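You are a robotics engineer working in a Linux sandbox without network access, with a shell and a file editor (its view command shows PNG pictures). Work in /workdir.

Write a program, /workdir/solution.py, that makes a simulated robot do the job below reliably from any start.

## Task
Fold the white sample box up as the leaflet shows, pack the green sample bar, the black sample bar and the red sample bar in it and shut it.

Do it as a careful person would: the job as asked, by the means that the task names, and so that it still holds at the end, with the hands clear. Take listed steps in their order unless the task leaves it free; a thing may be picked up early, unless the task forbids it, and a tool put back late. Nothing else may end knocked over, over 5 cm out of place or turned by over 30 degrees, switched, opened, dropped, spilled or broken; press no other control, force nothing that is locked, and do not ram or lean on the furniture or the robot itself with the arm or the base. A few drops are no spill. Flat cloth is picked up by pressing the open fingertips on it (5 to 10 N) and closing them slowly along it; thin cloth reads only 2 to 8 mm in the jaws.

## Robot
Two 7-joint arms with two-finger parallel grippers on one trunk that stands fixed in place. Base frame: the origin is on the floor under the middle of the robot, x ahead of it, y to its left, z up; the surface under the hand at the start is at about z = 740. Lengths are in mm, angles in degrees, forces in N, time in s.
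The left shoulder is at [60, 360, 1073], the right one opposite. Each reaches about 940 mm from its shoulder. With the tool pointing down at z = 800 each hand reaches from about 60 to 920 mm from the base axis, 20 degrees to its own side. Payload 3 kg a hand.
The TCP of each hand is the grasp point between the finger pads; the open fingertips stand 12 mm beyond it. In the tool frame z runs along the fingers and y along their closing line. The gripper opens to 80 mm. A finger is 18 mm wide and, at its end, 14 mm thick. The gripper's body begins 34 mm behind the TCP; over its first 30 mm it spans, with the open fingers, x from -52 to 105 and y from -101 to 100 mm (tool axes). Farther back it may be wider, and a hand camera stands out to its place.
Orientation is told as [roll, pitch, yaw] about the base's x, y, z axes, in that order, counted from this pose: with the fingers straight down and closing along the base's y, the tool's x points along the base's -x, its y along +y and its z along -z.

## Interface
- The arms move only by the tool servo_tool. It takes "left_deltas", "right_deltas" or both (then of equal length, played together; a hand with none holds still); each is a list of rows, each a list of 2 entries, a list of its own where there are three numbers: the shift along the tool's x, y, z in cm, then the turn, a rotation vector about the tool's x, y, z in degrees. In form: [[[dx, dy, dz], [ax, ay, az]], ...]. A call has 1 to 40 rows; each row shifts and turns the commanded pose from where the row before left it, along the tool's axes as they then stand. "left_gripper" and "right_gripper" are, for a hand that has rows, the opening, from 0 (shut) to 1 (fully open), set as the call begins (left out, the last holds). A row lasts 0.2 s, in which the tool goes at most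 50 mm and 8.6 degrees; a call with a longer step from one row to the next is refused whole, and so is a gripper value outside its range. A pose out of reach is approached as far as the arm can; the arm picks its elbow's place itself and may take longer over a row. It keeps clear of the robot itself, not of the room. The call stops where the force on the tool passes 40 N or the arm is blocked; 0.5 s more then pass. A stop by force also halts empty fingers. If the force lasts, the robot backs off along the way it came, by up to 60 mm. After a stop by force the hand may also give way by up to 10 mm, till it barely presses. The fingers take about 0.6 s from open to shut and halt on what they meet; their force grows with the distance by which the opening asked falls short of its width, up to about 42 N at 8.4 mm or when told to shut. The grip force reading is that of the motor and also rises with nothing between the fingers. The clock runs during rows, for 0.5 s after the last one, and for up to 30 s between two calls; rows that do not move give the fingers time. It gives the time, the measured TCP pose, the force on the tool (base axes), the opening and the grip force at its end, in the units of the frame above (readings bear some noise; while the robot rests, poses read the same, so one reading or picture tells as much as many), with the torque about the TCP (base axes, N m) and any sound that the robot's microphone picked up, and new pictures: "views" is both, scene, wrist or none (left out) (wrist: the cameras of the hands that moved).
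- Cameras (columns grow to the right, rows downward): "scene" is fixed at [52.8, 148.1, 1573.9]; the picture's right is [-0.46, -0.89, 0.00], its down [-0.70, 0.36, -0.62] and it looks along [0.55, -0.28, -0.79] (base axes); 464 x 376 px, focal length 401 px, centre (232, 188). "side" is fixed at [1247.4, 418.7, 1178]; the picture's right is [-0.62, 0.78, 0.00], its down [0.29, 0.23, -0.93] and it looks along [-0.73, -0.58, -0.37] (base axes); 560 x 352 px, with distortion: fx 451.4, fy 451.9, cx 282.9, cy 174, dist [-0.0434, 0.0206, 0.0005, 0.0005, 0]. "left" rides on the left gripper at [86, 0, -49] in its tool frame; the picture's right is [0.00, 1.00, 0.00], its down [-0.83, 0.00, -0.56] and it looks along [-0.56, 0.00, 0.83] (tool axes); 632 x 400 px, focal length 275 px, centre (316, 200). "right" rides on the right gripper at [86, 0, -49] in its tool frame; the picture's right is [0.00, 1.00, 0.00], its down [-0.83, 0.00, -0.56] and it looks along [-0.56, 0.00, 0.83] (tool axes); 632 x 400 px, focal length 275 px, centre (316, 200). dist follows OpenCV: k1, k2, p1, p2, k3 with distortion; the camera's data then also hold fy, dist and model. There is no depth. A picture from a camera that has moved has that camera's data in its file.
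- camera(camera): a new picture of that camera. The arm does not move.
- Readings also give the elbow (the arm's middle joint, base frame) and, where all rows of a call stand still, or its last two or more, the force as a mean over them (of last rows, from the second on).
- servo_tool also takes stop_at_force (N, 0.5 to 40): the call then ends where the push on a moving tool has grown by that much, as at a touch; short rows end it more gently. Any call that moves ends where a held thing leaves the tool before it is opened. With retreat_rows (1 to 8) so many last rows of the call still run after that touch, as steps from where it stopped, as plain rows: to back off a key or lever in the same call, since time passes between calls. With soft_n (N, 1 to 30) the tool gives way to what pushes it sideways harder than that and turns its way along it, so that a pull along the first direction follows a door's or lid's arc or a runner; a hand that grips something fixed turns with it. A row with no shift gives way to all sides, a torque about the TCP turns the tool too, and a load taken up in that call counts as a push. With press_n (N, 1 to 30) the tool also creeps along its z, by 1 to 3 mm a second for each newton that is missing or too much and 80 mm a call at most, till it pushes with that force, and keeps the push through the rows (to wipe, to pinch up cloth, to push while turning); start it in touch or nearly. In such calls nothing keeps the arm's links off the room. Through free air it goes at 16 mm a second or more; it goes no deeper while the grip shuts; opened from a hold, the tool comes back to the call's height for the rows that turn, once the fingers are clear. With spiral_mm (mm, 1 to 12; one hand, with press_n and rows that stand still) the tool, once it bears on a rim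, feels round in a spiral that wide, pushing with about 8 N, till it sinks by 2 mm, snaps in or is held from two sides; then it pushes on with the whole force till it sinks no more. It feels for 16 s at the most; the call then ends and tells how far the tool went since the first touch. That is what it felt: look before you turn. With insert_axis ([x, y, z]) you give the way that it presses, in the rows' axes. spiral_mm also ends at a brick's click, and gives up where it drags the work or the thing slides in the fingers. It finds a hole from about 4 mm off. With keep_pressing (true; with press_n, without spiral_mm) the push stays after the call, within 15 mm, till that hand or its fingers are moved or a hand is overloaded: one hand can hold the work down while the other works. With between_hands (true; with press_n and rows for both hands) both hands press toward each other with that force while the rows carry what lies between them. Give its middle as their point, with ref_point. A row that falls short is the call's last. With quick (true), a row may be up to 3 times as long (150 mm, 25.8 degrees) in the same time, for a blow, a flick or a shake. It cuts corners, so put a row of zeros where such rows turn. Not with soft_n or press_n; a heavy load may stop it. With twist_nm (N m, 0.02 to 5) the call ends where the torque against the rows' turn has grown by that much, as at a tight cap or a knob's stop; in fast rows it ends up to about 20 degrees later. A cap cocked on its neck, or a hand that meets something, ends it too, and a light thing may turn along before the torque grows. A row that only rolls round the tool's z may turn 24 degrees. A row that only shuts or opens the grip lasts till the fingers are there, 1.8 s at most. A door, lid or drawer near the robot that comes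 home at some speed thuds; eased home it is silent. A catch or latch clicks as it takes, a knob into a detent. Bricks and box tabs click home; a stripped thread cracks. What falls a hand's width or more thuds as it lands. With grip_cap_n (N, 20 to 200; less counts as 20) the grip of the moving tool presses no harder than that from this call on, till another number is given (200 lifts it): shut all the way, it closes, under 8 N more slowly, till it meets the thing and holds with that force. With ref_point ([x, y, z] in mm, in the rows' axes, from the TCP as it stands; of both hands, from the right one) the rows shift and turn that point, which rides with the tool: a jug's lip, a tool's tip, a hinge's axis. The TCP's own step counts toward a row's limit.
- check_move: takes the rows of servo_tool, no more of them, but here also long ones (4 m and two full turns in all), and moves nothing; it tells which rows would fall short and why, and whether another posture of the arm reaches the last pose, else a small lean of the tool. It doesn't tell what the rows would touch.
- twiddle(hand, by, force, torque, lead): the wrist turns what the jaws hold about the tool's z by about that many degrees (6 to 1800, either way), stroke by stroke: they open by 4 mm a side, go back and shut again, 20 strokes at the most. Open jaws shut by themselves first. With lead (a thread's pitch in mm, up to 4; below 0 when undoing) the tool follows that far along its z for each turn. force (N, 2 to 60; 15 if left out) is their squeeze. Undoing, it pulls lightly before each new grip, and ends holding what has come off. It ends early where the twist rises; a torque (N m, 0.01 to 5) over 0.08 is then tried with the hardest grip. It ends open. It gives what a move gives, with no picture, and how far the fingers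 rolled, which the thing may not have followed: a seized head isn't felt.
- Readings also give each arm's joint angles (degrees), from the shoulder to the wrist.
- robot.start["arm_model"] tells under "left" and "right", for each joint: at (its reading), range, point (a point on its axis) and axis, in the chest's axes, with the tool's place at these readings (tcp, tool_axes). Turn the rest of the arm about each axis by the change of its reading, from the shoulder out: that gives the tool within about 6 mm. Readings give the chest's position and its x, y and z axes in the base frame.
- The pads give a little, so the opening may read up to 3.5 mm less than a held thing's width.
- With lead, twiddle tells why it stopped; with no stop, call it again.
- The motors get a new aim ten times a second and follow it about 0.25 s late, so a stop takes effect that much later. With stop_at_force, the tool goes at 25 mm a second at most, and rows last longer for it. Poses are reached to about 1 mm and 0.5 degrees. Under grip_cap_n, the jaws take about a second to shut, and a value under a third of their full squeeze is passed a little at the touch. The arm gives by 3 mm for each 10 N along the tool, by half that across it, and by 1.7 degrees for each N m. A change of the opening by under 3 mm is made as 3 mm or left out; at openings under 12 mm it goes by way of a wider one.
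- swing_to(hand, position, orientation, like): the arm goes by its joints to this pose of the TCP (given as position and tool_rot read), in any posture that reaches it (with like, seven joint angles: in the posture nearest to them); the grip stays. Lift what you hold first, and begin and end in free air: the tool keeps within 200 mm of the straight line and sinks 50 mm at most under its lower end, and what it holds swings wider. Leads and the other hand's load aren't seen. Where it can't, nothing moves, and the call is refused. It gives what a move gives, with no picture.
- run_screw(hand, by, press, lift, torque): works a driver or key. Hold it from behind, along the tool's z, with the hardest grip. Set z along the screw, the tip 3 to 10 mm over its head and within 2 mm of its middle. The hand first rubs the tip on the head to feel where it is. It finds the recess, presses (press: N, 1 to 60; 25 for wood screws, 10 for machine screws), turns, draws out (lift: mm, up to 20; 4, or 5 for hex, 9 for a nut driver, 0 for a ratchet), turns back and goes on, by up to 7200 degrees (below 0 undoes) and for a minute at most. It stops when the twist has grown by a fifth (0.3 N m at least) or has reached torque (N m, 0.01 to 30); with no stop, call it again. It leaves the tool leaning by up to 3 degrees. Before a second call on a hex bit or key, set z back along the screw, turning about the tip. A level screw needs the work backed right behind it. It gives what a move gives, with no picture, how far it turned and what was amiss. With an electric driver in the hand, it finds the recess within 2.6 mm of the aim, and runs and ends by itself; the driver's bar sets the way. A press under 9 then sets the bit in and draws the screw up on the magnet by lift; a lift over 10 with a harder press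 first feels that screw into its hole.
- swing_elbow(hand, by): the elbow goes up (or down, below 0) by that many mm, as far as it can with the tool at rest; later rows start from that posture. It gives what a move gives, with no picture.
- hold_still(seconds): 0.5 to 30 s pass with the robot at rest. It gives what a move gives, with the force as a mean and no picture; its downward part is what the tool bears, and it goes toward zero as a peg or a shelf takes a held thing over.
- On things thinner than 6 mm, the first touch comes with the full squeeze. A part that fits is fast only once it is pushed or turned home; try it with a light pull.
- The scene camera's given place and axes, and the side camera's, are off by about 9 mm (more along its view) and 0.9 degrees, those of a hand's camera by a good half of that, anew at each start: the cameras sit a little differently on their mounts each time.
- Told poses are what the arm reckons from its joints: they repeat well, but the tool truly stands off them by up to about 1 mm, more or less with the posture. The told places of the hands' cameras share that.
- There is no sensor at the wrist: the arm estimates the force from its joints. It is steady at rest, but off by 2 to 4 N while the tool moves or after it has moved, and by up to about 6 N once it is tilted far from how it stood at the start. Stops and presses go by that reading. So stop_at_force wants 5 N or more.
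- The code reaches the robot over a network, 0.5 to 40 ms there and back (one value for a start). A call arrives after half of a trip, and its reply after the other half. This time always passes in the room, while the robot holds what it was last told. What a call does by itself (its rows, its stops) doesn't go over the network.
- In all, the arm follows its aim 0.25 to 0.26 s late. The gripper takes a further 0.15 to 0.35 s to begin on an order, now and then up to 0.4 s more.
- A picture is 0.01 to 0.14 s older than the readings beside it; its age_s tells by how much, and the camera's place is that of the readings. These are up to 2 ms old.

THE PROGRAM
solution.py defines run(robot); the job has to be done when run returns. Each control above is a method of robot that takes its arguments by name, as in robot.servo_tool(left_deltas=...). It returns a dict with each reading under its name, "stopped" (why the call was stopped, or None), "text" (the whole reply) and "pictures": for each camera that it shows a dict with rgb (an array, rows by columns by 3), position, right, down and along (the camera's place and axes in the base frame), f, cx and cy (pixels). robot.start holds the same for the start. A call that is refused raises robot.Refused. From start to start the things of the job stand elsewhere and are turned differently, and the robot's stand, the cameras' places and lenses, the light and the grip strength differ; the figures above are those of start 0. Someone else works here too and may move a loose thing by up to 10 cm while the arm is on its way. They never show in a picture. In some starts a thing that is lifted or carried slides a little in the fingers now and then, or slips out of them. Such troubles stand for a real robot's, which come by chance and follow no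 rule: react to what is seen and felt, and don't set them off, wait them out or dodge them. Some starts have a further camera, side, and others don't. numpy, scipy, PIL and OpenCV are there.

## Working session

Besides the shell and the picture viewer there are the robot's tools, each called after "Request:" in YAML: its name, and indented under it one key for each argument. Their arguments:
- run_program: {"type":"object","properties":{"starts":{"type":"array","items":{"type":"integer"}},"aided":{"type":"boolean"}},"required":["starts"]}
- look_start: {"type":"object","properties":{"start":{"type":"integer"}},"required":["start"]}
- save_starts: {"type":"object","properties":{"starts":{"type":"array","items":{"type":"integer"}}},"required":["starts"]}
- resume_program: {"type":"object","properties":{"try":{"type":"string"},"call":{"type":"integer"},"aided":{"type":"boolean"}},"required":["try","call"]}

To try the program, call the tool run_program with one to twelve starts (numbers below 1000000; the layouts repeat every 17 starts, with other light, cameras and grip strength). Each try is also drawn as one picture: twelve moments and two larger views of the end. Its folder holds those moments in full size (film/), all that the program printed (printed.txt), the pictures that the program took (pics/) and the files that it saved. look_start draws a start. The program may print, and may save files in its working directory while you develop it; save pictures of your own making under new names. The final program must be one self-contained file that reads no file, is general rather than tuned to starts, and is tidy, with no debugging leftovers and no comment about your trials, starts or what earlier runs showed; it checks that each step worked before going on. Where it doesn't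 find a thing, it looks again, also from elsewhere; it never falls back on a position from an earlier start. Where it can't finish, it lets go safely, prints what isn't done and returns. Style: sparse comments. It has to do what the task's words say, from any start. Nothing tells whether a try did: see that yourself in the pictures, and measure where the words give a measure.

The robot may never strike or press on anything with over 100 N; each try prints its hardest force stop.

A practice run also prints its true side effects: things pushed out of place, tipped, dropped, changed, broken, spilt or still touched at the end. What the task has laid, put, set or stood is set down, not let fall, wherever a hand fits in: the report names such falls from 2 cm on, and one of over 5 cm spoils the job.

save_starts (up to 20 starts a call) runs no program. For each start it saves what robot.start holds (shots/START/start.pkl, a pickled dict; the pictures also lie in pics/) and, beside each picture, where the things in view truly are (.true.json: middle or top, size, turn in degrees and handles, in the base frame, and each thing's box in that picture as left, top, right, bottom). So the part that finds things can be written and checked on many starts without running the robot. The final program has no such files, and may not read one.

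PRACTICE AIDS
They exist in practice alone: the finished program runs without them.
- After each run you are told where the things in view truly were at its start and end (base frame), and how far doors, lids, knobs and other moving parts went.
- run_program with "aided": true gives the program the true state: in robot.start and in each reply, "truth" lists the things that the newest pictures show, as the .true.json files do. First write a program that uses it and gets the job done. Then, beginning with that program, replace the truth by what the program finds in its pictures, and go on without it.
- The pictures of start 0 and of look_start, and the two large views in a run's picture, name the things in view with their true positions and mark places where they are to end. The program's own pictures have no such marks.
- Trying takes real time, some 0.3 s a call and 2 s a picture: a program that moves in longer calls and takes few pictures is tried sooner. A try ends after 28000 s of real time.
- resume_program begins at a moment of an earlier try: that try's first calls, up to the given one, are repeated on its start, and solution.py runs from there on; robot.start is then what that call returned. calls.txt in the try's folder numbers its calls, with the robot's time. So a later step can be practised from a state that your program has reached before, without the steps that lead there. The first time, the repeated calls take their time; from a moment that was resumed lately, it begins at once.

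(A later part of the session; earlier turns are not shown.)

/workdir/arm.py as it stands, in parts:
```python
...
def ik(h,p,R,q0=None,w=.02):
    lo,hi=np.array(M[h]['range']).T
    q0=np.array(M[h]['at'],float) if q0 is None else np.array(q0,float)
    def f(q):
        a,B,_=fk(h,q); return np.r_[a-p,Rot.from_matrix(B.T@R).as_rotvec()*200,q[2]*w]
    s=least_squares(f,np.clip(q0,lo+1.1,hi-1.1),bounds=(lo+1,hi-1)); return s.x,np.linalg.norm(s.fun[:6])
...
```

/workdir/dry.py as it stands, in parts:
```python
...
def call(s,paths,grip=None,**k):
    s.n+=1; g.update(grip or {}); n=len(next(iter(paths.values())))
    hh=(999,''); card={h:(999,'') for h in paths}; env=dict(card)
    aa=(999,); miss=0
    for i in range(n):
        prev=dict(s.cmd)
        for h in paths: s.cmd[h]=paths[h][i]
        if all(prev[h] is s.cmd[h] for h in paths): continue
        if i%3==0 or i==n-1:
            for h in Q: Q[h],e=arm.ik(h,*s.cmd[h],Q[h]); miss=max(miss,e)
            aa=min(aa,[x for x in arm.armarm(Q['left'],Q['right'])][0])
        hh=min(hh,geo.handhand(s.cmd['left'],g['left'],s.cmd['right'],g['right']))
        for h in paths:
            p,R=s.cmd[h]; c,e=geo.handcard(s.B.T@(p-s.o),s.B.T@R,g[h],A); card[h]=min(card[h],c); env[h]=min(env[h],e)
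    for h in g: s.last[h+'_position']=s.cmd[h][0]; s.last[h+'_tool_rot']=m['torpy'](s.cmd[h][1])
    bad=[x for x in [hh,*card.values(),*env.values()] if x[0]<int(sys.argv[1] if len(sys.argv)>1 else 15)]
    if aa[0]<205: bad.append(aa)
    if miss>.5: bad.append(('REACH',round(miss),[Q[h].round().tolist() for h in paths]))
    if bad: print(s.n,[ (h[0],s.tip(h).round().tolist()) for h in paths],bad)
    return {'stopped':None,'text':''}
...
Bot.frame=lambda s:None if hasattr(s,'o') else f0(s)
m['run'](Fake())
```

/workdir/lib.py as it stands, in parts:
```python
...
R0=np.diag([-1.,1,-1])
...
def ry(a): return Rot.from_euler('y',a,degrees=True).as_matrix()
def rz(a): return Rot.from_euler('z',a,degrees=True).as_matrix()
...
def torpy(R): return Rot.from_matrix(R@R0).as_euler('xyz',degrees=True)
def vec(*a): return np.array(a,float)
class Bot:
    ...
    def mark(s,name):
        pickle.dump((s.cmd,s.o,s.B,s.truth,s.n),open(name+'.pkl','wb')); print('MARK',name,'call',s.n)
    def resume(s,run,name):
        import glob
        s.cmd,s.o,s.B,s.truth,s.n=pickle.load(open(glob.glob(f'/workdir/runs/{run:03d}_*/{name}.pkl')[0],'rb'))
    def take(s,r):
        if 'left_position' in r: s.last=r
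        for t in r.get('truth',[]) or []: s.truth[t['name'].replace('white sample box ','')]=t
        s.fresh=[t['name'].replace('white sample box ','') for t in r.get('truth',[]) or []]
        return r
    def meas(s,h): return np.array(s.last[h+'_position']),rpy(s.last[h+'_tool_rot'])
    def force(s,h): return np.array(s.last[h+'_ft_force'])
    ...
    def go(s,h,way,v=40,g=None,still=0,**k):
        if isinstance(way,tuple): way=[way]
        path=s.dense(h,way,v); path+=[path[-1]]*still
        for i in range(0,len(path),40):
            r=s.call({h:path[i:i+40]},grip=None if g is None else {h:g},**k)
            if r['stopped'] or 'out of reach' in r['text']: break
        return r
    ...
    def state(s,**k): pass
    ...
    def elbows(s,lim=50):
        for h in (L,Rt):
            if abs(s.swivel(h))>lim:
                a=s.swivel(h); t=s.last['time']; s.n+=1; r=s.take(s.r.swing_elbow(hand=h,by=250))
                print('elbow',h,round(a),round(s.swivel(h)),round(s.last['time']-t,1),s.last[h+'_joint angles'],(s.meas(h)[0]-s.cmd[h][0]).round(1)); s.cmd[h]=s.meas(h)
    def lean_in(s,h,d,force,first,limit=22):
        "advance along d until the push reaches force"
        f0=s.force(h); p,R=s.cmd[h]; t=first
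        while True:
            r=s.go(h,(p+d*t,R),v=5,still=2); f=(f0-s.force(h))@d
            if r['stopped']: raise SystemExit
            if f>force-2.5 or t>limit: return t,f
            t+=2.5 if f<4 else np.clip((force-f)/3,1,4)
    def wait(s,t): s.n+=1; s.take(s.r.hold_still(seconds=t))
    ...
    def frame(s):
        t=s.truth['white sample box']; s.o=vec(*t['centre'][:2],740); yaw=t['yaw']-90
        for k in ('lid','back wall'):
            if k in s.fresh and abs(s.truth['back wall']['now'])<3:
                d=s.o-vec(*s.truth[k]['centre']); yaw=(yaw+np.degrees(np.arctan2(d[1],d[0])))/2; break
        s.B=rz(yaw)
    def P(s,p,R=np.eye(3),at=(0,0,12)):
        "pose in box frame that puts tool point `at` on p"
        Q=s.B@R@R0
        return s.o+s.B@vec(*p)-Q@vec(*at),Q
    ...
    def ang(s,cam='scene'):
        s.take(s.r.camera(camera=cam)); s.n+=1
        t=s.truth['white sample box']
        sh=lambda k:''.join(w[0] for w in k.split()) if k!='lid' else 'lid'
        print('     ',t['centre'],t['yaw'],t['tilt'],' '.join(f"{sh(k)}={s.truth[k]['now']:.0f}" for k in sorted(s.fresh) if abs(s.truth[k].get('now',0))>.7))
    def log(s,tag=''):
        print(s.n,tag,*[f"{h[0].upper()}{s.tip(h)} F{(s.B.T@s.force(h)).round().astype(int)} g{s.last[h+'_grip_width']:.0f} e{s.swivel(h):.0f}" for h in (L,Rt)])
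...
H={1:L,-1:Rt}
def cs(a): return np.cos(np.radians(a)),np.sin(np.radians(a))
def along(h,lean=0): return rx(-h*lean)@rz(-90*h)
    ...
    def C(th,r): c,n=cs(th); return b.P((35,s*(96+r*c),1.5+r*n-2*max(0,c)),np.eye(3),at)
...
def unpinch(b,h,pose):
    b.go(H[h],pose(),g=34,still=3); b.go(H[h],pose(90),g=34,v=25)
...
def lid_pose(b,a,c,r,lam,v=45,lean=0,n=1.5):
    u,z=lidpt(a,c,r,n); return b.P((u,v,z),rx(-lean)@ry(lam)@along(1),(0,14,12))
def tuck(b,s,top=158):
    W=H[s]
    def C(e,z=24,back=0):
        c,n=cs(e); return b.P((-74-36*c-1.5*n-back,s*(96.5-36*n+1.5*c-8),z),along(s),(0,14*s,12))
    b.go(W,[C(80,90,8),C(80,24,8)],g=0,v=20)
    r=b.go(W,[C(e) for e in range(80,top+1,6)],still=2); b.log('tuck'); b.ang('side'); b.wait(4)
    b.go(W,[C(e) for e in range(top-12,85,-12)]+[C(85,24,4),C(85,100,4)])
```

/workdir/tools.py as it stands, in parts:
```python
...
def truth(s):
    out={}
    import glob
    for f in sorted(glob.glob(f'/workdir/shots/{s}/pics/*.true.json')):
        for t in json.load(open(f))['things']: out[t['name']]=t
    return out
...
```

```bash
cd /workdir; python3 - <<'EOF'
s=open('lib.py').read()
s=s.replace("""    def C(e,z=24,back=0):
        c,n=cs(e); return b.P((-74-36*c-1.5*n-back,s*(96.5-36*n+1.5*c-8),z),along(s),(0,14*s,12))
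    b.go(W,[C(80,90,8),C(80,24,8)],g=0,v=20)""","""    def C(e,z=40,back=0):
        c,n=cs(e); return b.P((-74-34*c-1.5*n-back,s*(96.5-34*n+1.5*c-9),z),along(s,13),(0,14*s,-4))
    b.go(W,[C(80,105,8),C(80,40,8)],g=0,v=20)""").replace("[C(85,24,4),C(85,100,4)]","[C(85,40,4),C(85,115,4)]")
open('lib.py','w').write(s)
EOF
cat lib.py e.py > solution.py; time python3 dry.py 10
```

```text
247 [('l', [73.0, 55.0, 18.0])] [(6, 'body-wt')]
248 [('l', [73.0, 55.0, 18.0])] [(6, 'body-wt')]
254 [('l', [73.0, 55.0, 18.0])] [(6, 'body-wt')]
259 [('r', [73.0, -55.0, 18.0])] [(6, 'body-wt')]
260 [('r', [73.0, -55.0, 18.0])] [(6, 'body-wt')]
-- k2
267 [('l', [-297.0, 55.0, 0.0])] [(9, 'body-lf')]
268 [('l', [-280.0, 55.0, 0.0])] [(9, 'body-lf')]
269 [('l', [-275.0, 55.0, 0.0])] [(9, 'body-lf')]
(12, 0)
276 [('l', [-58.0, 54.0, 155.0])] [(3, 'body-lf')]
-- l
real	0m4.073s
user	0m4.205s
sys	0m0.052s
```

Request:
resume_program:
  try: "022_start0"
  call: 245
  aided: true

```text
start 0: the program ran to its end; ended at 512 s after 36 calls; force stops 0; side effects: carton front is still touched; carton inner is still touched; carton lid is still touched; carton left dust is still touched; picture: runs/024_start0/film.png
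truly, at the start (base frame, mm): white sample box middle [585.0, -111.0, 741.0], turned 81.0 degrees; green sample bar middle [807.0, 24.0, 749.0], turned -118.0 degrees; white sample box inside top [584.0, -111.0, 743.0], turned 81.0 degrees; black sample bar middle [825.0, -121.0, 749.0], turned -166.0 degrees; red sample bar middle [829.0, -229.0, 749.0], turned -4.0 degrees; sample box leaflet middle [538.0, -405.0, 873.0], turned -177.0 degrees; white sample box left back ear middle [470.0, -212.0, 741.0], turned to 0.0 degrees (shut 90.0, open 0.0); white sample box left side middle [567.0, -228.0, 741.0], turned to 0.0 degrees (shut 90.0, open 0.0); white sample box left lid wing middle [377.0, -187.0, 741.0], turned to 0.0 degrees (shut 90.0, open 0.0); white sample box right side middle [604.0, 6.0, 741.0], turned to 0.0 degrees (shut 90.0, open 0.0); white sample box right back ear middle [507.0, 21.0, 741.0], turned to 0.0 degrees (shut 90.0, open 0.0); white sample box right front ear middle [703.0, -10.0, 741.0], turned to -0.0 degrees (shut 90.0, open 0.0); white sample box left front ear middle [666.0, -243.0, 741.0], turned to -0.0 degrees (shut 90.0, open 0.0); white sample box back wall middle [488.0, -95.0, 741.0], turned to -0.0 degrees (shut 90.0, open 0.0); white sample box lid middle [396.0, -81.0, 741.0], turned to 0.0 degrees (shut 90.0, open 0.0); white sample box right lid wing middle [411.0, 26.0, 741.0], turned to 0.0 degrees (shut 90.0, open 0.0)
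truly, at the end (base frame, mm): white sample box middle [583.0, -9.0, 745.0], turned 90.0 degrees; green sample bar middle [807.0, 24.0, 749.0], turned -118.0 degrees; white sample box inside top [581.0, -9.0, 746.0], turned 90.0 degrees; black sample bar middle [825.0, -121.0, 749.0], turned -166.0 degrees; red sample bar middle [829.0, -229.0, 749.0], turned -4.0 degrees; white sample box inner wall middle [654.0, -9.0, 765.0], turned to 97.7 degrees (shut 90.0, open 0.0); white sample box front wall middle [660.0, -9.0, 764.0], turned to 90.5 degrees (shut 90.0, open 0.0); white sample box wall top middle [657.0, -9.0, 786.0], turned to 82.9 degrees (shut 90.0, open 0.0); white sample box lid flap middle [559.0, -10.0, 902.0], turned to 97.9 degrees (shut 90.0, open 0.0); white sample box right lid wing middle [529.0, 81.0, 844.0], turned to 94.4 degrees (shut 90.0, open 0.0); white sample box lid middle [514.0, -10.0, 848.0], turned to 59.3 degrees (shut 90.0, open 0.0); white sample box left side middle [584.0, -106.0, 766.0], turned to 88.8 degrees (shut 90.0, open 0.0); white sample box right back ear middle [511.0, 63.0, 769.0], turned to 92.2 degrees (shut 90.0, open 0.0); white sample box left back ear middle [512.0, -82.0, 769.0], turned to 91.8 degrees (shut 90.0, open 0.0); white sample box left lid wing middle [529.0, -97.0, 843.0], turned to 104.9 degrees (shut 90.0, open 0.0); white sample box back wall middle [494.0, -9.0, 765.0], turned to 54.5 degrees (shut 90.0, open 0.0)
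truly, parts that move: white sample box left back ear turns from 90 (shut) to 0 (open) degrees: 0 at the start, 0 to 156.8 on the way, 91.8 at the end; white sample box left side turns from 90 (shut) to 0 (open) degrees: 0 at the start, 0 to 88.9 on the way, 88.8 at the end; white sample box left lid wing turns from 90 (shut) to 0 (open) degrees: 0 at the start, 0 to 104.9 on the way, 104.9 at the end; white sample box right side turns from 90 (shut) to 0 (open) degrees: 0 at the start, 0 to 88.9 on the way, 88.8 at the end; white sample box right back ear turns from 90 (shut) to 0 (open) degrees: 0 at the start, 0 to 157.3 on the way, 92.2 at the end; white sample box right front ear turns from 90 (shut) to 0 (open) degrees: -0 at the start, -0 to -0 on the way, -0 at the end; white sample box left front ear turns from 90 (shut) to 0 (open) degrees: -0 at the start, -0 to -0 on the way, -0 at the end; white sample box back wall turns from 90 (shut) to 0 (open) degrees: -0 at the start, -0 to 54.5 on the way, 54.5 at the end
elbow left 54 54 0.8 [-36.1, 10.4, 62.8, 145.5, -18.4, 31.1, -47.9] [-0.1  0.  -0.2]
249 pinch L[74.2 55.1 17.7] F[0 2 0] g9 e133 R[-123.3 -151.1  129.6] F[-1  0 -1] g0 e-4
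251 tuck L[74.1 55.3 17.6] F[0 1 1] g9 e132 R[-57.9 -71.2  23.8] F[-2  0 -1] g0 e-25
      [583.0, -9.0, 742.0] 92.0 0 fw=90 iw=97 lbe=157 llw=97 ls=89 rbe=78 rlw=94 rs=89 wt=84
elbow left 56 2 2.0 [23.7, 4.5, 5.3, 145.9, -0.7, 29.7, -59.0] [ 0.5 -0.9 -0.2]
      [582.0, -9.0, 742.0] 91.0 0 lbe=92 llw=97 ls=89 lf=98 rbe=78 rlw=94 rs=89 wt=83
262 pinch L[-119.8  150.   129.8] F[0 1 2] g34 e2 R[ 72.3 -55.9  17.5] F[-2 -1  0] g9 e-30
264 tuck L[-57.5  69.9  24.3] F[0 0 1] g0 e25 R[ 72.3 -55.7  17.5] F[-1 -1 -2] g9 e-30
      [581.0, -9.0, 742.0] 91.0 0 fw=90 iw=98 lbe=92 llw=97 ls=89 rbe=157 rlw=94 rs=89 wt=83
      [581.0, -9.0, 742.0] 92.0 0 fw=90 iw=98 lbe=92 ls=89 lf=98 rbe=92 rlw=94 rs=89 wt=83
MARK k2 call 268
270 near L[-280.6   56.2    0.5] F[0 2 1] g0 e22 R[ 72.4 -55.9  17.6] F[ 0 -2 -1] g9 e-29
(np.float64(7.5), np.float64(6.061470304816564))
273 push L[-275.4   56.5    0.4] F[-6  4  1] g0 e22 R[ 74.4 -57.3  18.3] F[ 4 -3  0] g9 e-30
274 lift L[-195.3   55.2  129.6] F[-1  1 -1] g0 e1 R[ 72.6 -56.3  17.8] F[-1 -1  0] g9 e-30
      [581.0, -9.0, 744.0] 91.0 1 fw=90 iw=98 lbe=92 llw=97 ls=89 lid=45 lf=98 rbe=92 rlw=94 rs=89 wt=83
276 hook L[-184.1   55.8  111.1] F[-2  0  0] g0 e-18 R[ 72.7 -56.1  17.7] F[ 0 -1  0] g9 e-30
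      [582.0, -9.0, 742.0] 91.0 0 bw=14 fw=90 iw=98 lbe=92 llw=97 ls=89 lid=50 lf=98 rbe=92 rlw=94 wt=83
278 sweep 49 L[-126.5   53.7  148.4] F[-1  0 -1] g0 e-21 R[ 72.7 -56.3  17.7] F[-1 -1  0] g9 e-30
      [581.0, -9.0, 744.0] 91.0 2 bw=34 fw=91 iw=98 lbe=92 llw=97 ls=89 lid=54 lf=98 rbe=92 rlw=94 wt=83
280 sweep 76 L[-58.8  54.2 155.1] F[-2  3  1] g0 e-41 R[ 73.6 -57.5  17.9] F[ 2 -4 -1] g9 e-30
      [583.0, -9.0, 745.0] 90.0 2 bw=54 fw=90 iw=98 lbe=92 llw=105 ls=89 lid=59 lf=98 rbe=92 rlw=94 wt=83
MARK l call 281
```

```bash
cd /workdir
python3 - <<'EOF'
from tools import *
import numpy as np
for s in range(17):
    t=truth(s); o=[]
    for k,v in t.items():
        if k.endswith('bar'):
            c=np.array(v['centre']); d=[np.hypot(c[0]-60,c[1]-y) for y in (360,-360)]
            o.append(f"{k[0]}({c[0]:.0f},{c[1]:.0f},{c[2]:.0f}) {v['yaw']:.0f} d{min(d):.0f}{'LR'[int(np.argmin(d))]}")
    print(s,t['white sample box']['centre'],t['white sample box']['yaw']-90,*o)
EOF
```

```text
0 [585.0, -111.0, 741.0] -9.0 g(807,24,749) -118 d819L b(825,-121,749) -166 d801R r(829,-229,749) -4 d780R
1 [611.0, -184.0, 741.0] -1.0 g(806,-3,749) 75 d827R b(852,-123,749) -3 d827R r(846,-342,749) 179 d786R
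2 [540.0, -101.0, 741.0] -7.0 g(797,-16,749) 24 d813R b(808,-171,749) 154 d772R r(790,-282,749) 138 d734R
3 [585.0, -228.0, 741.0] -35.0 g(790,-53,749) -70 d792R b(812,-158,749) 30 d779R r(776,-380,749) 96 d716R
4 [609.0, -185.0, 741.0] 36.0 g(834,-71,749) -156 d826R b(893,-207,749) 179 d847R r(830,-381,749) 98 d770R
5 [585.0, -51.0, 741.0] 20.0 g(780,52,749) -121 d783L b(825,-107,749) -32 d806R r(835,-339,749) 161 d775R
6 [590.0, -40.0, 741.0] 35.0 g(863,33,749) -101 d867L b(887,-113,749) 163 d863R r(850,-226,749) -13 d801R
7 [616.0, -84.0, 742.0] -13.0 g(857,57,749) 177 d853L b(883,-52,749) 169 d879R r(895,-209,749) -14 d849R
8 [569.0, -18.0, 741.0] 9.0 g(831,69,749) 25 d824L b(819,-60,749) -30 d816R r(818,-175,749) 96 d780R
9 [578.0, -132.0, 741.0] 11.0 g(801,40,749) 77 d807L b(830,-33,749) 86 d837R r(820,-295,749) 172 d763R
10 [576.0, -70.0, 741.0] 17.0 g(777,25,749) -160 d791L b(774,-197,749) 165 d732R r(851,-73,749) -3 d841R
11 [624.0, -11.0, 741.0] -10.0 g(858,65,749) 93 d851L b(825,-67,749) -180 d819R r(863,-210,749) -128 d817R
12 [559.0, -104.0, 741.0] -1.0 g(775,-4,749) 137 d799R b(821,-178,749) -106 d782R r(827,-312,749) 0 d769R
13 [619.0, -136.0, 741.0] -27.0 g(881,57,749) 37 d875L b(887,-56,749) 161 d881R r(831,-214,749) 140 d785R
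14 [582.0, -88.0, 741.0] 15.0 g(807,-18,749) -31 d822R b(840,-198,749) 17 d797R r(763,-323,749) 41 d704R
15 [530.0, -104.0, 741.0] -35.0 g(810,39,749) 118 d816L b(827,-74,749) 168 d819R r(796,-228,749) -15 d748R
16 [564.0, -153.0, 741.0] -16.0 g(813,100,749) -174 d797L b(791,-93,749) -171 d778R r(770,-251,749) -24 d718R
```

```bash
cd /workdir; cat >> lib.py <<'EOF'
def W_(p,R,at=(0,0,12)): Q=R@R0; return vec(p[0],p[1],740+p[2])-Q@vec(*at),Q
def bar(b,name):
    b.ang('side'); t=b.truth[name+' sample bar']; return vec(*t['centre'][:2]),t['yaw']
def fetch(b,h,c):
    sh=vec(60,360*h); d=c-sh; az=np.degrees(np.arctan2(d[1],d[0]))
    def T(x,z):
        tilt=np.clip((np.linalg.norm(vec(x,c[1])-sh)-755)/2.8,0,42)
        return W_((x,c[1],z+9),rz(az)@ry(-tilt)@rz(180),(0,0,3))
    x1=60+np.sqrt(768**2-d[1]**2)
    b.go(H[h],[T(x1,90),T(c[0]-4,50),T(c[0]-4,23)],g=0,v=25)
    print(b.lean_in(H[h],vec(0,0,-1),9,8)); z=b.cmd[H[h]][0][2]+b.cmd[H[h]][1][2,2]*3-749; b.log(f'on bar {z:.1f}')
    b.go(H[h],[T(x,z) for x in np.linspace(c[0]-4,x1-4,int((c[0]-x1)/8)+2)],still=1); b.log('fetched')
    b.go(H[h],T(x1-4,90),v=25)
def pack(b,name,v):
    c,yaw=bar(b,name); h=1 if c[1]>0 else -1; W=H[h]
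    if np.linalg.norm(c-vec(60,360*h))>782: fetch(b,h,c); c,yaw=bar(b,name); print(c,yaw)
    psi=-h*(45+(-h*(yaw-90)-45)%180); G=lambda z:W_((*c,z),rz(psi))
    b.go(W,[G(90),G(35)],g=62,v=25); r=b.go(W,G(4),stop_at_force=12)
    f0=b.force(W); b.go(W,G(4),g=0,still=5); b.log('grip')
    b.go(W,G(62),v=20); b.wait(1); print('weight',b.force(W)-f0)
    D=lambda z,v=v:b.P((-3,v,z),rz(180))
    b.go(W,D(65),v=25)
    if v==0: pass
    b.go(W,D(30),v=15); r=b.go(W,D(6.5),stop_at_force=10); b.log('down')
    b.go(W,D(6.5),g=47,still=4); b.go(W,D(65),g=47,v=20)
    if v<0:
        b.go(W,D(65,0),g=0,still=3); b.go(W,D(30,0),v=15); b.go(W,D(8,0),stop_at_force=10); b.go(W,D(8,0),g=52,still=5); b.go(W,D(65,0),g=44,v=20)
    b.go(W,b.P((30,h*170,130),along(h))); b.ang('scene'); print(b.B.T@(vec(*b.truth[name+' sample bar']['centre'])-b.o),b.truth[name+' sample bar']['yaw'])
EOF
cat > e.py <<'EOF'
def run(robot):
    b=Bot(robot); b.resume(24,'l'); b.state(rs=88,ls=88,rfe=90,lfe=90,rbe=90,lbe=90,fw=90,wt=80,iw=100,lf=97,llw=97,rlw=94,bw=30,lid=33)
    V=55
    b.go(L,[lid_pose(b,a,c,122,lam,V,lean=15) for a,c,lam in ((50,45,-25),(35,38,-40),(25,30,-48),(20,22,-48))],v=15); b.ang('side')
    p,R=b.cmd[L]
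    b.go(L,[(p+vec(-60,0,10),R),(p+vec(-70,0,100),R),b.P((-200,200,220),along(1)),b.P((30,190,150),along(1))],v=25)
    R=along(-1,20); unpinch(b,-1,lambda dz=0:b.P((73.3,-55,18+dz),R))
    b.go(Rt,b.P((60,-170,130),along(-1))); b.elbows(); b.ang('side'); b.frame(); b.mark('m')
    pack(b,'red',41); pack(b,'black',-41); pack(b,'green',0); b.mark('n')
EOF
cat lib.py e.py > solution.py; time python3 dry.py 10
```

```text
282 [('l', [-218.0, 52.0, 87.0])] [(8, 'body-lf')]
284 [('l', [30.0, 190.0, 150.0])] [('REACH', 78, [[163.0, -36.0, -132.0, 109.0, 132.0, -32.0, -208.0]])]
285 [('r', [73.0, -55.0, 18.0])] [(6, 'body-wt'), ('REACH', 78, [[25.0, 44.0, -0.0, 102.0, 37.0, 31.0, -99.0]])]
286 [('r', [73.0, -55.0, 108.0])] [('REACH', 78, [[24.0, 34.0, 0.0, 106.0, 31.0, 37.0, -92.0]])]
287 [('r', [60.0, -170.0, 130.0])] [('REACH', 78, [[17.0, 25.0, -0.0, 113.0, -0.0, 41.0, -74.0]])]
-- m
290 [('r', [242.0, -225.0, 35.0])] [(-19, 'cam-leaflet'), ('REACH', 78, [[10.0, 66.0, -0.0, 56.0, -0.0, 58.0, -76.0]])]
291 [('r', [242.0, -225.0, 4.0])] [(-32, 'cam-leaflet'), ('REACH', 78, [[10.0, 70.0, -0.0, 53.0, -0.0, 57.0, -76.0]])]
292 [('r', [242.0, -225.0, 4.0])] [(-32, 'cam-leaflet'), ('REACH', 78, [[10.0, 70.0, -0.0, 53.0, -0.0, 57.0, -76.0]])]
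293 [('r', [242.0, -225.0, 62.0])] [(-24, 'cam-leaflet'), ('REACH', 78, [[10.0, 63.0, 0.0, 57.0, -0.0, 60.0, -76.0]])]
weight [0. 0. 0.]
295 [('r', [-3.0, 41.0, 65.0])] [(5, 'block-nub'), (9, 'cam-leaflet'), (124, 'fore', 'l7'), ('REACH', 78, [[37.0, 38.0, 0.0, 104.0, -0.0, 38.0, -144.0]])]
296 [('r', [-3.0, 41.0, 30.0])] [(5, 'block-nub'), (128, 'fore', 'l7'), ('REACH', 78, [[37.0, 42.0, -0.0, 103.0, -0.0, 35.0, -144.0]])]
297 [('r', [-3.0, 41.0, 6.0])] [(8, 'body-rs'), (153, 'fore', 'l7'), ('REACH', 78, [[37.0, 45.0, -0.0, 102.0, -0.0, 34.0, -144.0]])]
298 [('r', [-3.0, 41.0, 6.0])] [(8, 'body-rs'), (153, 'fore', 'l7'), ('REACH', 78, [[37.0, 45.0, -0.0, 102.0, -0.0, 34.0, -144.0]])]
299 [('r', [-3.0, 41.0, 65.0])] [(5, 'block-nub'), (124, 'fore', 'l7'), ('REACH', 78, [[37.0, 38.0, 0.0, 104.0, -0.0, 38.0, -144.0]])]
300 [('r', [30.0, -170.0, 130.0])] [(140, 'fore', 'l7'), ('REACH', 78, [[18.0, 21.0, -0.0, 120.0, -0.0, 39.0, -73.0]])]
[ 242.1 -225.3    9. ] -4.0
303 [('r', [239.0, -117.0, 23.0])] [('REACH', 78, [[17.0, 62.0, -0.0, 70.0, -0.0, 33.0, -180.0]])]
304 [('r', [239.0, -117.0, 18.0])] [('REACH', 78, [[17.0, 63.0, -0.0, 70.0, -0.0, 32.0, -180.0]])]
(12, 0)
305 [('r', [202.0, -116.0, 18.0])] [('REACH', 78, [[18.0, 61.0, 0.0, 70.0, -0.0, 41.0, -179.0]])]
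306 [('r', [202.0, -116.0, 90.0])] [('REACH', 78, [[18.0, 53.0, -0.0, 72.0, -0.0, 52.0, -179.0]])]
[ 825. -121.] -166.0
308 [('r', [240.0, -117.0, 35.0])] [('REACH', 78, [[17.0, 78.0, -0.0, 34.0, -0.0, 68.0, -87.0]])]
309 [('r', [240.0, -117.0, 4.0])] [('REACH', 78, [[17.0, 84.0, 0.0, 27.0, -0.0, 69.0, -87.0]])]
310 [('r', [240.0, -117.0, 4.0])] [('REACH', 78, [[17.0, 84.0, 0.0, 27.0, -0.0, 69.0, -87.0]])]
311 [('r', [240.0, -117.0, 62.0])] [('REACH', 78, [[17.0, 86.0, 0.0, 15.0, -0.0, 79.0, -87.0]])]
weight [0. 0. 0.]
313 [('r', [-3.0, -41.0, 65.0])] [(192, 'fore', 'fore'), ('REACH', 128, [[27.0, 93.0, 86.0, 7.0, -84.0, 114.0, -147.0]])]
314 [('r', [-3.0, -41.0, 30.0])] [(197, 'fore', 'fore'), ('REACH', 128, [[27.0, 96.0, 85.0, 7.0, -84.0, 111.0, -147.0]])]
315 [('r', [-3.0, -41.0, 6.0])] [(8, 'body-ls'), ('REACH', 124, [[27.0, 98.0, 84.0, 7.0, -84.0, 108.0, -148.0]])]
316 [('r', [-3.0, -41.0, 6.0])] [(8, 'body-ls'), ('REACH', 124, [[27.0, 98.0, 84.0, 7.0, -84.0, 108.0, -148.0]])]
317 [('r', [-3.0, -41.0, 65.0])] [(192, 'fore', 'fore'), ('REACH', 128, [[27.0, 93.0, 85.0, 7.0, -84.0, 114.0, -147.0]])]
318 [('r', [-3.0, 0.0, 65.0])] [(174, 'fore', 'fore'), ('REACH', 121, [[28.0, 93.0, 85.0, 7.0, -84.0, 113.0, -146.0]])]
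319 [('r', [-3.0, -0.0, 30.0])] [(163, 'fore', 'fore'), ('REACH', 114, [[30.0, 96.0, 84.0, 7.0, -84.0, 108.0, -144.0]])]
320 [('r', [-3.0, -0.0, 8.0])] [(9, 'body-rs'), (192, 'fore', 'fore'), ('REACH', 111, [[30.0, 98.0, 84.0, 7.0, -83.0, 105.0, -144.0]])]
321 [('r', [-3.0, -0.0, 8.0])] [(9, 'body-rs'), (192, 'fore', 'fore'), ('REACH', 111, [[30.0, 98.0, 84.0, 7.0, -83.0, 105.0, -144.0]])]
322 [('r', [-3.0, -0.0, 65.0])] [(157, 'fore', 'fore'), ('REACH', 114, [[30.0, 92.0, 85.0, 7.0, -84.0, 111.0, -144.0]])]
323 [('r', [30.0, -170.0, 130.0])] [(168, 'fore', 'fore'), ('REACH', 142, [[14.0, 87.0, 87.0, 7.0, -85.0, 123.0, -70.0]])]
[ 240.5 -117.3    9. ] -166.0
326 [('l', [225.0, 27.0, 24.0])] [(168, 'l7', 'l7'), ('REACH', 142, [[163.0, -98.0, -99.0, 67.0, -105.0, 59.0, -149.0]])]
327 [('l', [225.0, 27.0, 19.0])] [(196, 'l7', 'l7'), ('REACH', 142, [[163.0, -98.0, -99.0, 67.0, -105.0, 58.0, -149.0]])]
(12, 0)
328 [('l', [166.0, 29.0, 18.0])] [(180, 'l7', 'l7'), ('REACH', 142, [[163.0, -98.0, -95.0, 70.0, -100.0, 74.0, -150.0]])]
329 [('l', [166.0, 29.0, 90.0])] [(168, 'l7', 'l7'), ('REACH', 142, [[163.0, -94.0, -90.0, 71.0, -96.0, 85.0, -150.0]])]
[807.  24.] -118.0
331 [('l', [226.0, 28.0, 35.0])] [(175, 'l7', 'l7'), ('REACH', 142, [[163.0, -98.0, -92.0, 66.0, -98.0, 75.0, -158.0]])]
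332 [('l', [226.0, 28.0, 4.0])] [('REACH', 142, [[163.0, -98.0, -96.0, 65.0, -97.0, 71.0, -158.0]])]
333 [('l', [226.0, 28.0, 4.0])] [('REACH', 142, [[163.0, -98.0, -96.0, 65.0, -97.0, 71.0, -158.0]])]
334 [('l', [226.0, 28.0, 62.0])] [(194, 'l7', 'l7'), ('REACH', 142, [[163.0, -97.0, -89.0, 66.0, -99.0, 78.0, -158.0]])]
weight [0. 0. 0.]
336 [('l', [-3.0, 0.0, 65.0])] [(159, 'l7', 'l7'), ('REACH', 142, [[154.0, -98.0, -91.0, 101.0, -98.0, 91.0, -104.0]])]
337 [('l', [-3.0, -0.0, 30.0])] [(165, 'l7', 'fore'), ('REACH', 142, [[154.0, -98.0, -95.0, 100.0, -99.0, 87.0, -104.0]])]
338 [('l', [-3.0, -0.0, 6.0])] [(8, 'body-ls'), (184, 'l7', 'fore'), ('REACH', 142, [[154.0, -98.0, -97.0, 99.0, -99.0, 84.0, -104.0]])]
339 [('l', [-3.0, -0.0, 6.0])] [(8, 'body-ls'), (183, 'l7', 'fore'), ('REACH', 142, [[154.0, -98.0, -97.0, 99.0, -99.0, 84.0, -104.0]])]
340 [('l', [-3.0, -0.0, 65.0])] [(162, 'l7', 'fore'), ('REACH', 142, [[154.0, -98.0, -91.0, 101.0, -98.0, 91.0, -104.0]])]
341 [('l', [30.0, 170.0, 130.0])] [(173, 'l7', 'fore'), ('REACH', 142, [[131.0, -98.0, -84.0, 114.0, -95.0, 99.0, -25.0]])]
[225.7  28.1   9. ] -118.0
-- n
real	0m6.916s
user	0m6.960s
sys	0m0.076s
```

```bash
cd /workdir; python3 - <<'EOF'
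s=open('arm.py').read()
s+='''
def nominal(h,p,R):
    k=1 if h=='left' else -1; w=p-R[:,2]*207; az=np.degrees(np.arctan2(w[1]-360*k,w[0]-60))
    x=R@np.array([-1.,0,0]); yaw=np.degrees(np.arctan2(x[1],x[0])); j7=(-k*az+k*yaw+225)%360-225
    return ik(h,p,R,[-k*az,35,0,105,0,45,max(j7,-205)])
'''
open('arm.py','w').write(s)
s=open('dry.py').read()
s=s.replace("for h in Q: Q[h],e=arm.ik(h,*s.cmd[h],Q[h]); miss=max(miss,e)","for h in Q: Q[h],e=arm.nominal(h,*s.cmd[h]); miss=max(miss,e); j6=min(j6,Q[h][5])")
s=s.replace("miss=0\n","miss=0; j6=99\n").replace("    if bad:","    if j6<15: bad.append(('j6',round(j6)))\n    if bad:",1)
open('dry.py','w').write(s)
EOF
python3 dry.py 8 | cut -c1-200
```

```text
282 [('l', [-218.0, 52.0, 87.0])] [('j6', 0)]
285 [('r', [73.0, -55.0, 18.0])] [(6, 'body-wt')]
-- m
290 [('r', [242.0, -225.0, 35.0])] [(-19, 'cam-leaflet')]
291 [('r', [242.0, -225.0, 4.0])] [(-32, 'cam-leaflet')]
292 [('r', [242.0, -225.0, 4.0])] [(-32, 'cam-leaflet')]
293 [('r', [242.0, -225.0, 62.0])] [(-24, 'cam-leaflet')]
weight [0. 0. 0.]
295 [('r', [-3.0, 41.0, 65.0])] [(5, 'block-nub'), (153, 'l7', 'l7')]
296 [('r', [-3.0, 41.0, 30.0])] [(5, 'block-nub'), (153, 'l7', 'l7')]
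297 [('r', [-3.0, 41.0, 6.0])] [(153, 'l7', 'l7')]
298 [('r', [-3.0, 41.0, 6.0])] [(153, 'l7', 'l7')]
299 [('r', [-3.0, 41.0, 65.0])] [(5, 'block-nub'), (153, 'l7', 'l7')]
300 [('r', [30.0, -170.0, 130.0])] [(169, 'l7', 'l7')]
[ 242.1 -225.3    9. ] -4.0
(12, 0)
[ 825. -121.] -166.0
309 [('r', [240.0, -117.0, 4.0])] [('REACH', 2, [[17.0, 84.0, 0.0, 27.0, -0.0, 69.0, -87.0]])]
310 [('r', [240.0, -117.0, 4.0])] [('REACH', 2, [[17.0, 84.0, 0.0, 27.0, -0.0, 69.0, -87.0]])]
weight [0. 0. 0.]
319 [('r', [-3.0, -0.0, 30.0])] [(193, 'l7', 'l7')]
320 [('r', [-3.0, -0.0, 8.0])] [(193, 'l7', 'l7')]
321 [('r', [-3.0, -0.0, 8.0])] [(193, 'l7', 'l7')]
322 [('r', [-3.0, -0.0, 65.0])] [(193, 'l7', 'l7')]
[ 240.5 -117.3    9. ] -166.0
(12, 0)
[807.  24.] -118.0
331 [('l', [226.0, 28.0, 35.0])] [('REACH', 11, [[24.0, 82.0, 0.0, 27.0, -0.0, 69.0, -184.0]])]
332 [('l', [226.0, 28.0, 4.0])] [('REACH', 15, [[24.0, 84.0, 0.0, 27.0, -0.0, 66.0, -184.0]])]
333 [('l', [226.0, 28.0, 4.0])] [('REACH', 15, [[24.0, 84.0, 0.0, 27.0, -0.0, 66.0, -184.0]])]
334 [('l', [226.0, 28.0, 62.0])] [('REACH', 13, [[24.0, 80.0, 0.0, 27.0, -0.0, 72.0, -184.0]])]
weight [0. 0. 0.]
336 [('l', [-3.0, 0.0, 65.0])] [(173, 'l7', 'l7')]
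337 [('l', [-3.0, -0.0, 30.0])] [(173, 'l7', 'l7')]
338 [('l', [-3.0, -0.0, 6.0])] [(173, 'l7', 'l7')]
339 [('l', [-3.0, -0.0, 6.0])] [(173, 'l7', 'l7')]
340 [('l', [-3.0, -0.0, 65.0])] [(173, 'l7', 'l7')]
341 [('l', [30.0, 170.0, 130.0])] [(186, 'l7', 'l7')]
[225.7  28.1   9. ] -118.0
-- n
```

```bash
cd /workdir; sed -i 's/b.go(W,b.P((30,h\*170,130),along(h)))/b.go(W,b.P((0,h*240,190),along(h)))/' lib.py; sed -i 's/b.P((30,190,150),along(1))/b.P((0,240,190),along(1))/; s/b.P((60,-170,130),along(-1))/b.P((40,-220,170),along(-1))/; s/(35,38,-40),(25,30,-48),(20,22,-48)/(35,38,-30),(25,30,-35),(20,22,-38)/' e.py; cat lib.py e.py > solution.py; python3 dry.py 8 | cut -c1-200 | grep -v -e REACH -e 'cam-leaf'
```

```text
282 [('l', [-220.0, 53.0, 89.0])] [('j6', 0)]
284 [('l', [-0.0, 240.0, 190.0])] [('j6', 14)]
285 [('r', [73.0, -55.0, 18.0])] [(6, 'body-wt')]
-- m
weight [0. 0. 0.]
295 [('r', [-3.0, 41.0, 65.0])] [(199, 'l7', 'l7')]
296 [('r', [-3.0, 41.0, 30.0])] [(199, 'l7', 'l7')]
297 [('r', [-3.0, 41.0, 6.0])] [(204, 'l7', 'l7')]
298 [('r', [-3.0, 41.0, 6.0])] [(204, 'l7', 'l7')]
299 [('r', [-3.0, 41.0, 65.0])] [(199, 'l7', 'l7')]
[ 242.1 -225.3    9. ] -4.0
(12, 0)
[ 825. -121.] -166.0
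weight [0. 0. 0.]
[ 240.5 -117.3    9. ] -166.0
(12, 0)
[807.  24.] -118.0
weight [0. 0. 0.]
[225.7  28.1   9. ] -118.0
-- n
```

Request:
resume_program:
  try: "024_start0"
  call: 281
  aided: true

```text
start 0: the program ran to its end; ended at 621 s after 68 calls; force stops 0; side effects: none; picture: runs/025_start0/film.png
truly, at the start (base frame, mm): white sample box middle [585.0, -111.0, 741.0], turned 81.0 degrees; green sample bar middle [807.0, 24.0, 749.0], turned -118.0 degrees; white sample box inside top [584.0, -111.0, 743.0], turned 81.0 degrees; black sample bar middle [825.0, -121.0, 749.0], turned -166.0 degrees; red sample bar middle [829.0, -229.0, 749.0], turned -4.0 degrees; sample box leaflet middle [538.0, -405.0, 873.0], turned -177.0 degrees; white sample box left back ear middle [470.0, -212.0, 741.0], turned to 0.0 degrees (shut 90.0, open 0.0); white sample box left side middle [567.0, -228.0, 741.0], turned to 0.0 degrees (shut 90.0, open 0.0); white sample box left lid wing middle [377.0, -187.0, 741.0], turned to 0.0 degrees (shut 90.0, open 0.0); white sample box right side middle [604.0, 6.0, 741.0], turned to 0.0 degrees (shut 90.0, open 0.0); white sample box right back ear middle [507.0, 21.0, 741.0], turned to 0.0 degrees (shut 90.0, open 0.0); white sample box right front ear middle [703.0, -10.0, 741.0], turned to -0.0 degrees (shut 90.0, open 0.0); white sample box left front ear middle [666.0, -243.0, 741.0], turned to -0.0 degrees (shut 90.0, open 0.0); white sample box back wall middle [488.0, -95.0, 741.0], turned to -0.0 degrees (shut 90.0, open 0.0); white sample box lid middle [396.0, -81.0, 741.0], turned to 0.0 degrees (shut 90.0, open 0.0); white sample box right lid wing middle [411.0, 26.0,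 741.0], turned to 0.0 degrees (shut 90.0, open 0.0)
truly, at the end (base frame, mm): white sample box middle [581.0, -9.0, 741.0], turned 91.0 degrees; green sample bar middle [807.0, 24.0, 749.0], turned -118.0 degrees; white sample box inside top [580.0, -9.0, 743.0], turned 91.0 degrees; black sample bar middle [580.0, -72.0, 752.0], turned -89.0 degrees; red sample bar middle [575.0, 52.0, 752.0], turned 91.0 degrees; sample box leaflet middle [538.0, -405.0, 873.0], turned -177.0 degrees; white sample box left side middle [584.0, -106.0, 763.0], turned to 88.8 degrees (shut 90.0, open 0.0); white sample box right side middle [579.0, 88.0, 763.0], turned to 88.8 degrees (shut 90.0, open 0.0); white sample box left lid wing middle [427.0, -102.0, 821.0], turned to 96.7 degrees (shut 90.0, open 0.0); white sample box right lid wing middle [423.0, 78.0, 821.0], turned to 94.4 degrees (shut 90.0, open 0.0); white sample box left back ear middle [511.0, -83.0, 763.0], turned to 91.8 degrees (shut 90.0, open 0.0); white sample box right back ear middle [508.0, 62.0, 763.0], turned to 92.2 degrees (shut 90.0, open 0.0); white sample box wall top middle [655.0, -7.0, 785.0], turned to 82.0 degrees (shut 90.0, open 0.0); white sample box inner wall middle [651.0, -7.0, 764.0], turned to 96.9 degrees (shut 90.0, open 0.0); white sample box front wall middle [658.0, -7.0, 763.0], turned to 89.4 degrees (shut 90.0, open 0.0); white sample box lid middle [415.0, -13.0, 808.0], turned to 26.6 degrees (shut 90.0, open 0.0)
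truly, parts that move: white sample box left back ear turns from 90 (shut) to 0 (open) degrees: 0 at the start, 0 to 156.8 on the way, 91.8 at the end; white sample box left side turns from 90 (shut) to 0 (open) degrees: 0 at the start, 0 to 88.9 on the way, 88.8 at the end; white sample box left lid wing turns from 90 (shut) to 0 (open) degrees: 0 at the start, 0 to 104.9 on the way, 96.7 at the end; white sample box right side turns from 90 (shut) to 0 (open) degrees: 0 at the start, 0 to 88.9 on the way, 88.8 at the end; white sample box right back ear turns from 90 (shut) to 0 (open) degrees: 0 at the start, 0 to 157.3 on the way, 92.2 at the end; white sample box right front ear turns from 90 (shut) to 0 (open) degrees: -0 at the start, -0 to -0 on the way, -0 at the end; white sample box left front ear turns from 90 (shut) to 0 (open) degrees: -0 at the start, -0 to -0 on the way, -0 at the end; white sample box back wall turns from 90 (shut) to 0 (open) degrees: -0 at the start, -0 to 54.5 on the way, 19.7 at the end
2))
305 on bar 15.0 L[ -1.  240.  190.2] F[-1  2  0] g0 e55 R[ 240.1 -114.    19.7] F[-5 -2  8] g0 e-45
306 fetched L[ -0.8 240.1 190. ] F[0 1 1] g0 e55 R[ 204.2 -113.6   18.1] F[ 1 -1  4] g0 e-46
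      [581.0, -9.0, 741.0] 91.0 0 fw=89 iw=97 ls=89 rlw=94 rs=89 wt=82
[ 789. -121.] -166.0
311 grip L[ -0.7 240.  190. ] F[0 2 0] g0 e55 R[ 205.7 -113.9    3.8] F[-1  0 -1] g40 e-13
weight [-0.8 -0.4 -2.8]
316 down L[ -0.7 239.9 190. ] F[0 2 1] g0 e55 R[ -3.8 -41.1   6.8] F[-3 -1  0] g40 e-61
      [581.0, -9.0, 741.0] 91.0 0 fw=89 iw=97 lbe=92 llw=97 ls=89 lid=27 rbe=92 rlw=94 rs=89 wt=82
[ -2.1 -62.   12. ] -89.0
      [581.0, -9.0, 741.0] 91.0 0 fw=89 iw=97 lbe=92 llw=97 ls=89 lid=27 rbe=92 rlw=94 rs=89 wt=82
   ! 327 left hand out of reach, approached as far as the arm can: row 16 (row 16: joint 1 at its end (1 is at the shoulder); short by 8.0 mm and 3.0 degrees)
(23.0, np.float64(1.1))
334 on bar 70.2 L[166.4  38.5  69.7] F[-2  1  0] g0 e150 R[  -0.5 -240.2  189.5] F[-2 -1  0] g44 e-7
   ! 335 left hand out of reach, approached as far as the arm can: row 9 (row 9: joint 1, 2 at its end (1 is at the shoulder); short by 6.0 mm and 2.0 degrees)
335 fetched L[187.7  31.1  70.3] F[0 1 0] g0 e147 R[  -0.5 -240.2  189.5] F[-2 -1 -1] g44 e-7
   ! 336 left hand out of reach, approached as far as the arm can: row 1 (row 1: joint 1, 2 at its end (1 is at the shoulder); short by 11.0 mm and 3.0 degrees)
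      [581.0, -9.0, 741.0] 91.0 0 fw=89 iw=97 llw=97 ls=89 rs=89 wt=82
[807.  24.] -118.0
   ! 338 left hand out of reach, approached as far as the arm can: row 1 (row 1: joint 1, 2 at its end (1 is at the shoulder); short by 23.0 mm and 6.0 degrees)
   ! 339 left hand out of reach, approached as far as the arm can: row 1 (row 1: joint 1, 2 at its end (1 is at the shoulder); short by 27.0 mm and 4.0 degrees)
   ! 340 left hand out of reach, approached as far as the arm can: row 1 (row 1: joint 1, 2 at its end (1 is at the shoulder); short by 27.0 mm and 4.0 degrees)
340 grip L[185.9  31.8  72.1] F[ 0  2 -1] g0 e147 R[  -0.5 -240.2  189.5] F[-2 -1 -1] g44 e-7
   ! 341 left hand out of reach, approached as far as the arm can: row 1 (row 1: joint 1, 2 at its end (1 is at the shoulder); short by 15.0 mm and 4.0 degrees)
weight [ 0.  -0.1  0.2]
345 down L[-4.2 -0.1  7.4] F[-2  1 -1] g0 e230 R[  -0.5 -240.   189.3] F[-2 -1 -2] g44 e-7
      [581.0, -9.0, 741.0] 91.0 0 fw=89 iw=97 lbe=92 llw=97 ls=89 lid=27 rbe=92 rlw=94 rs=89 wt=82
[226.6  30.1   9. ] -118.0
MARK n call 349
```

```bash
cd /workdir; head -22 runs/025_start0/printed.txt | cut -c1-170
cat >> lib.py <<'EOF'
def home(b,h,pose):
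    p,R=pose; w=p-R[:,2]*207; az=np.degrees(np.arctan2(w[1]-360*h,w[0]-60)); x=R@vec(-1,0,0)
    like=[-h*az,25,0,115,0,45,(h*(np.degrees(np.arctan2(x[1],x[0]))-az)+225)%360-225]
    t=b.last['time']; q=b.last[H[h]+'_joint angles']; b.n+=1
    r=b.take(b.r.swing_to(hand=H[h],position=list(map(float,p)),orientation=list(map(float,torpy(R))),like=list(map(float,like))))
    b.cmd[H[h]]=b.meas(H[h]); print('home',q,'->',b.last[H[h]+'_joint angles'],round(b.last['time']-t,1),r['stopped'],(b.meas(H[h])[0]-p).round(1))
EOF
cat > e.py <<'EOF'
def run(robot):
    b=Bot(robot); b.resume(25,'n'); b.state(rs=88,ls=88,rfe=90,lfe=90,rbe=90,lbe=90,fw=90,wt=80,iw=100,lf=97,llw=97,rlw=94,bw=20,lid=27)
    home(b,1,b.P((0,240,190),along(1))); home(b,-1,b.P((0,-240,190),along(-1)))
    pack(b,'green',0); b.mark('o')
    V=40
    b.go(Rt,[b.P((100,-30,110),rz(0)@ry(15)@rz(180)),b.P((100,-30,15),ry(15)@rz(180))],g=0,v=25); b.go(Rt,b.P((88.5,-30,15),ry(15)@rz(180)),v=5); b.log('block')
    E=lambda a,c,r,lam,n=1.5,lean=0:lid_pose(b,a,c,r,lam,V,lean,n)
    p,R=E(20,27,150,-45,25)
    b.go(L,[b.P((-200,200,220),along(1)),(p+vec(0,0,110),R),(p,R),E(20,27,122,-45,12)],g=0,v=25); b.log('behind')
    for a0,a1,c0,c1,l0,l1 in ((20,60,27,45,-45,-15),(60,85,45,55,-15,0),(85,90,55,70,0,0)):
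        b.go(L,[E(a0+(a1-a0)*t,c0+(c1-c0)*t,120,l0+(l1-l0)*t,lean=12) for t in np.linspace(0,1,12)]); b.log(f'close {a1} {c1}'); b.state(bw=a1,lid=c1); b.ang('side')
    b.mark('p')
EOF
cat lib.py e.py > solution.py; sed -i "s/^m\['run'\](Fake())/G['home']=lambda b,h,p:b.cmd.update({G['H'][h]:p})\nm['run'](Fake())/" dry.py; python3 dry.py 8 | cut -c1-200
```

```text
      [581.0, -9.0, 742.0] 91.0 0 bw=21 fw=90 iw=98 lbe=92 llw=97 ls=89 lid=27 lf=98 rbe=92 rlw=94 wt=83
elbow left 211 54 1.7 [141.3, -12.6, -126.8, 129.4, -14.6, 43.9, -64.5] [-0.9 -0.9  0.3]
      [581.0, -10.0, 741.0] 91.0 0 bw=20 fw=89 iw=97 lbe=92 llw=97 ls=89 rbe=92 rlw=94 rs=89 wt=82
MARK m call 289
      [581.0, -10.0, 741.0] 91.0 0 bw=20 fw=89 iw=97 lbe=92 llw=97 ls=89 rbe=92 rlw=94 rs=89 wt=82
293 grip L[ -0.7 240.  190. ] F[0 1 0] g0 e54 R[ 243.7 -223.7    4.1] F[-2  0 -1] g40 e-2
weight [ 0.2  0.6 -1.6]
   ! 298 stopped in row 1 (right hand): the force on the tool changed by as much as was asked; the commanded pose now lies on the row's line, as far along as the tool go
298 down L[ -0.7 240.  190. ] F[ 0  2 -1] g0 e54 R[-3.  39.9 11.8] F[-2 -1 -1] g40 e-62
      [581.0, -9.0, 741.0] 91.0 0 fw=89 iw=97 lbe=92 llw=97 ls=89 lf=98 rbe=92 rlw=94 rs=89 wt=82
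[-3.3 40.1 12. ] 91.0
      [581.0, -9.0, 741.0] 91.0 0 fw=89 iw=97 lbe=92 llw=97 ls=89 lf=98 rbe=92 rlw=94 rs=89 wt=82
(8, np.float64(8.2))
305 on bar 15.0 L[ -1.  240.  190.2] F[-1  2  0] g0 e55 R[ 240.1 -114.    19.7] F[-5 -2  8] g0 e-45
306 fetched L[ -0.8 240.1 190. ] F[0 1 1] g0 e55 R[ 204.2 -113.6   18.1] F[ 1 -1  4] g0 e-46
      [581.0, -9.0, 741.0] 91.0 0 fw=89 iw=97 ls=89 rlw=94 rs=89 wt=82
[ 789. -121.] -166.0
311 grip L[ -0.7 240.  190. ] F[0 2 0] g0 e55 R[ 205.7 -113.9    3.8] F[-1  0 -1] g40 e-13
weight [-0.8 -0.4 -2.8]
316 down L[ -0.7 239.9 190. ] F[0 2 1] g0 e55 R[ -3.8 -41.1   6.8] F[-3 -1  0] g40 e-61
      [581.0, -9.0, 741.0] 91.0 0 fw=89 iw=97 lbe=92 llw=97 ls=89 lid=27 rbe=92 rlw=94 rs=89 wt=82
[ -2.1 -62.   12. ] -89.0
(12, 0)
[807.  24.] -118.0
356 [('l', [227.0, 30.0, 35.0])] [('REACH', 11, [[24.0, 82.0, 0.0, 27.0, -0.0, 69.0, -184.0]])]
357 [('l', [227.0, 30.0, 4.0])] [('REACH', 15, [[24.0, 84.0, 0.0, 27.0, -0.0, 66.0, -184.0]])]
358 [('l', [227.0, 30.0, 4.0])] [('REACH', 15, [[24.0, 84.0, 0.0, 27.0, -0.0, 66.0, -184.0]])]
359 [('l', [227.0, 30.0, 62.0])] [('REACH', 13, [[24.0, 80.0, 0.0, 27.0, -0.0, 72.0, -184.0]])]
weight [0. 0. 0.]
[226.6  30.1   9. ] -118.0
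-- o
371 [('l', [-82.0, 39.0, 152.0])] [(193, 'l7', 'fore'), ('j6', 4)]
373 [('l', [-3.0, 40.0, 123.0])] [(-15, 'body-nub'), (-1, 'body-lf'), (145, 'l7', 'fore'), ('j6', 9)]
375 [('l', [22.0, 40.0, 87.0])] [(-21, 'body-nub'), (-1, 'body-lf'), (139, 'l7', 'wrist')]
-- p
```

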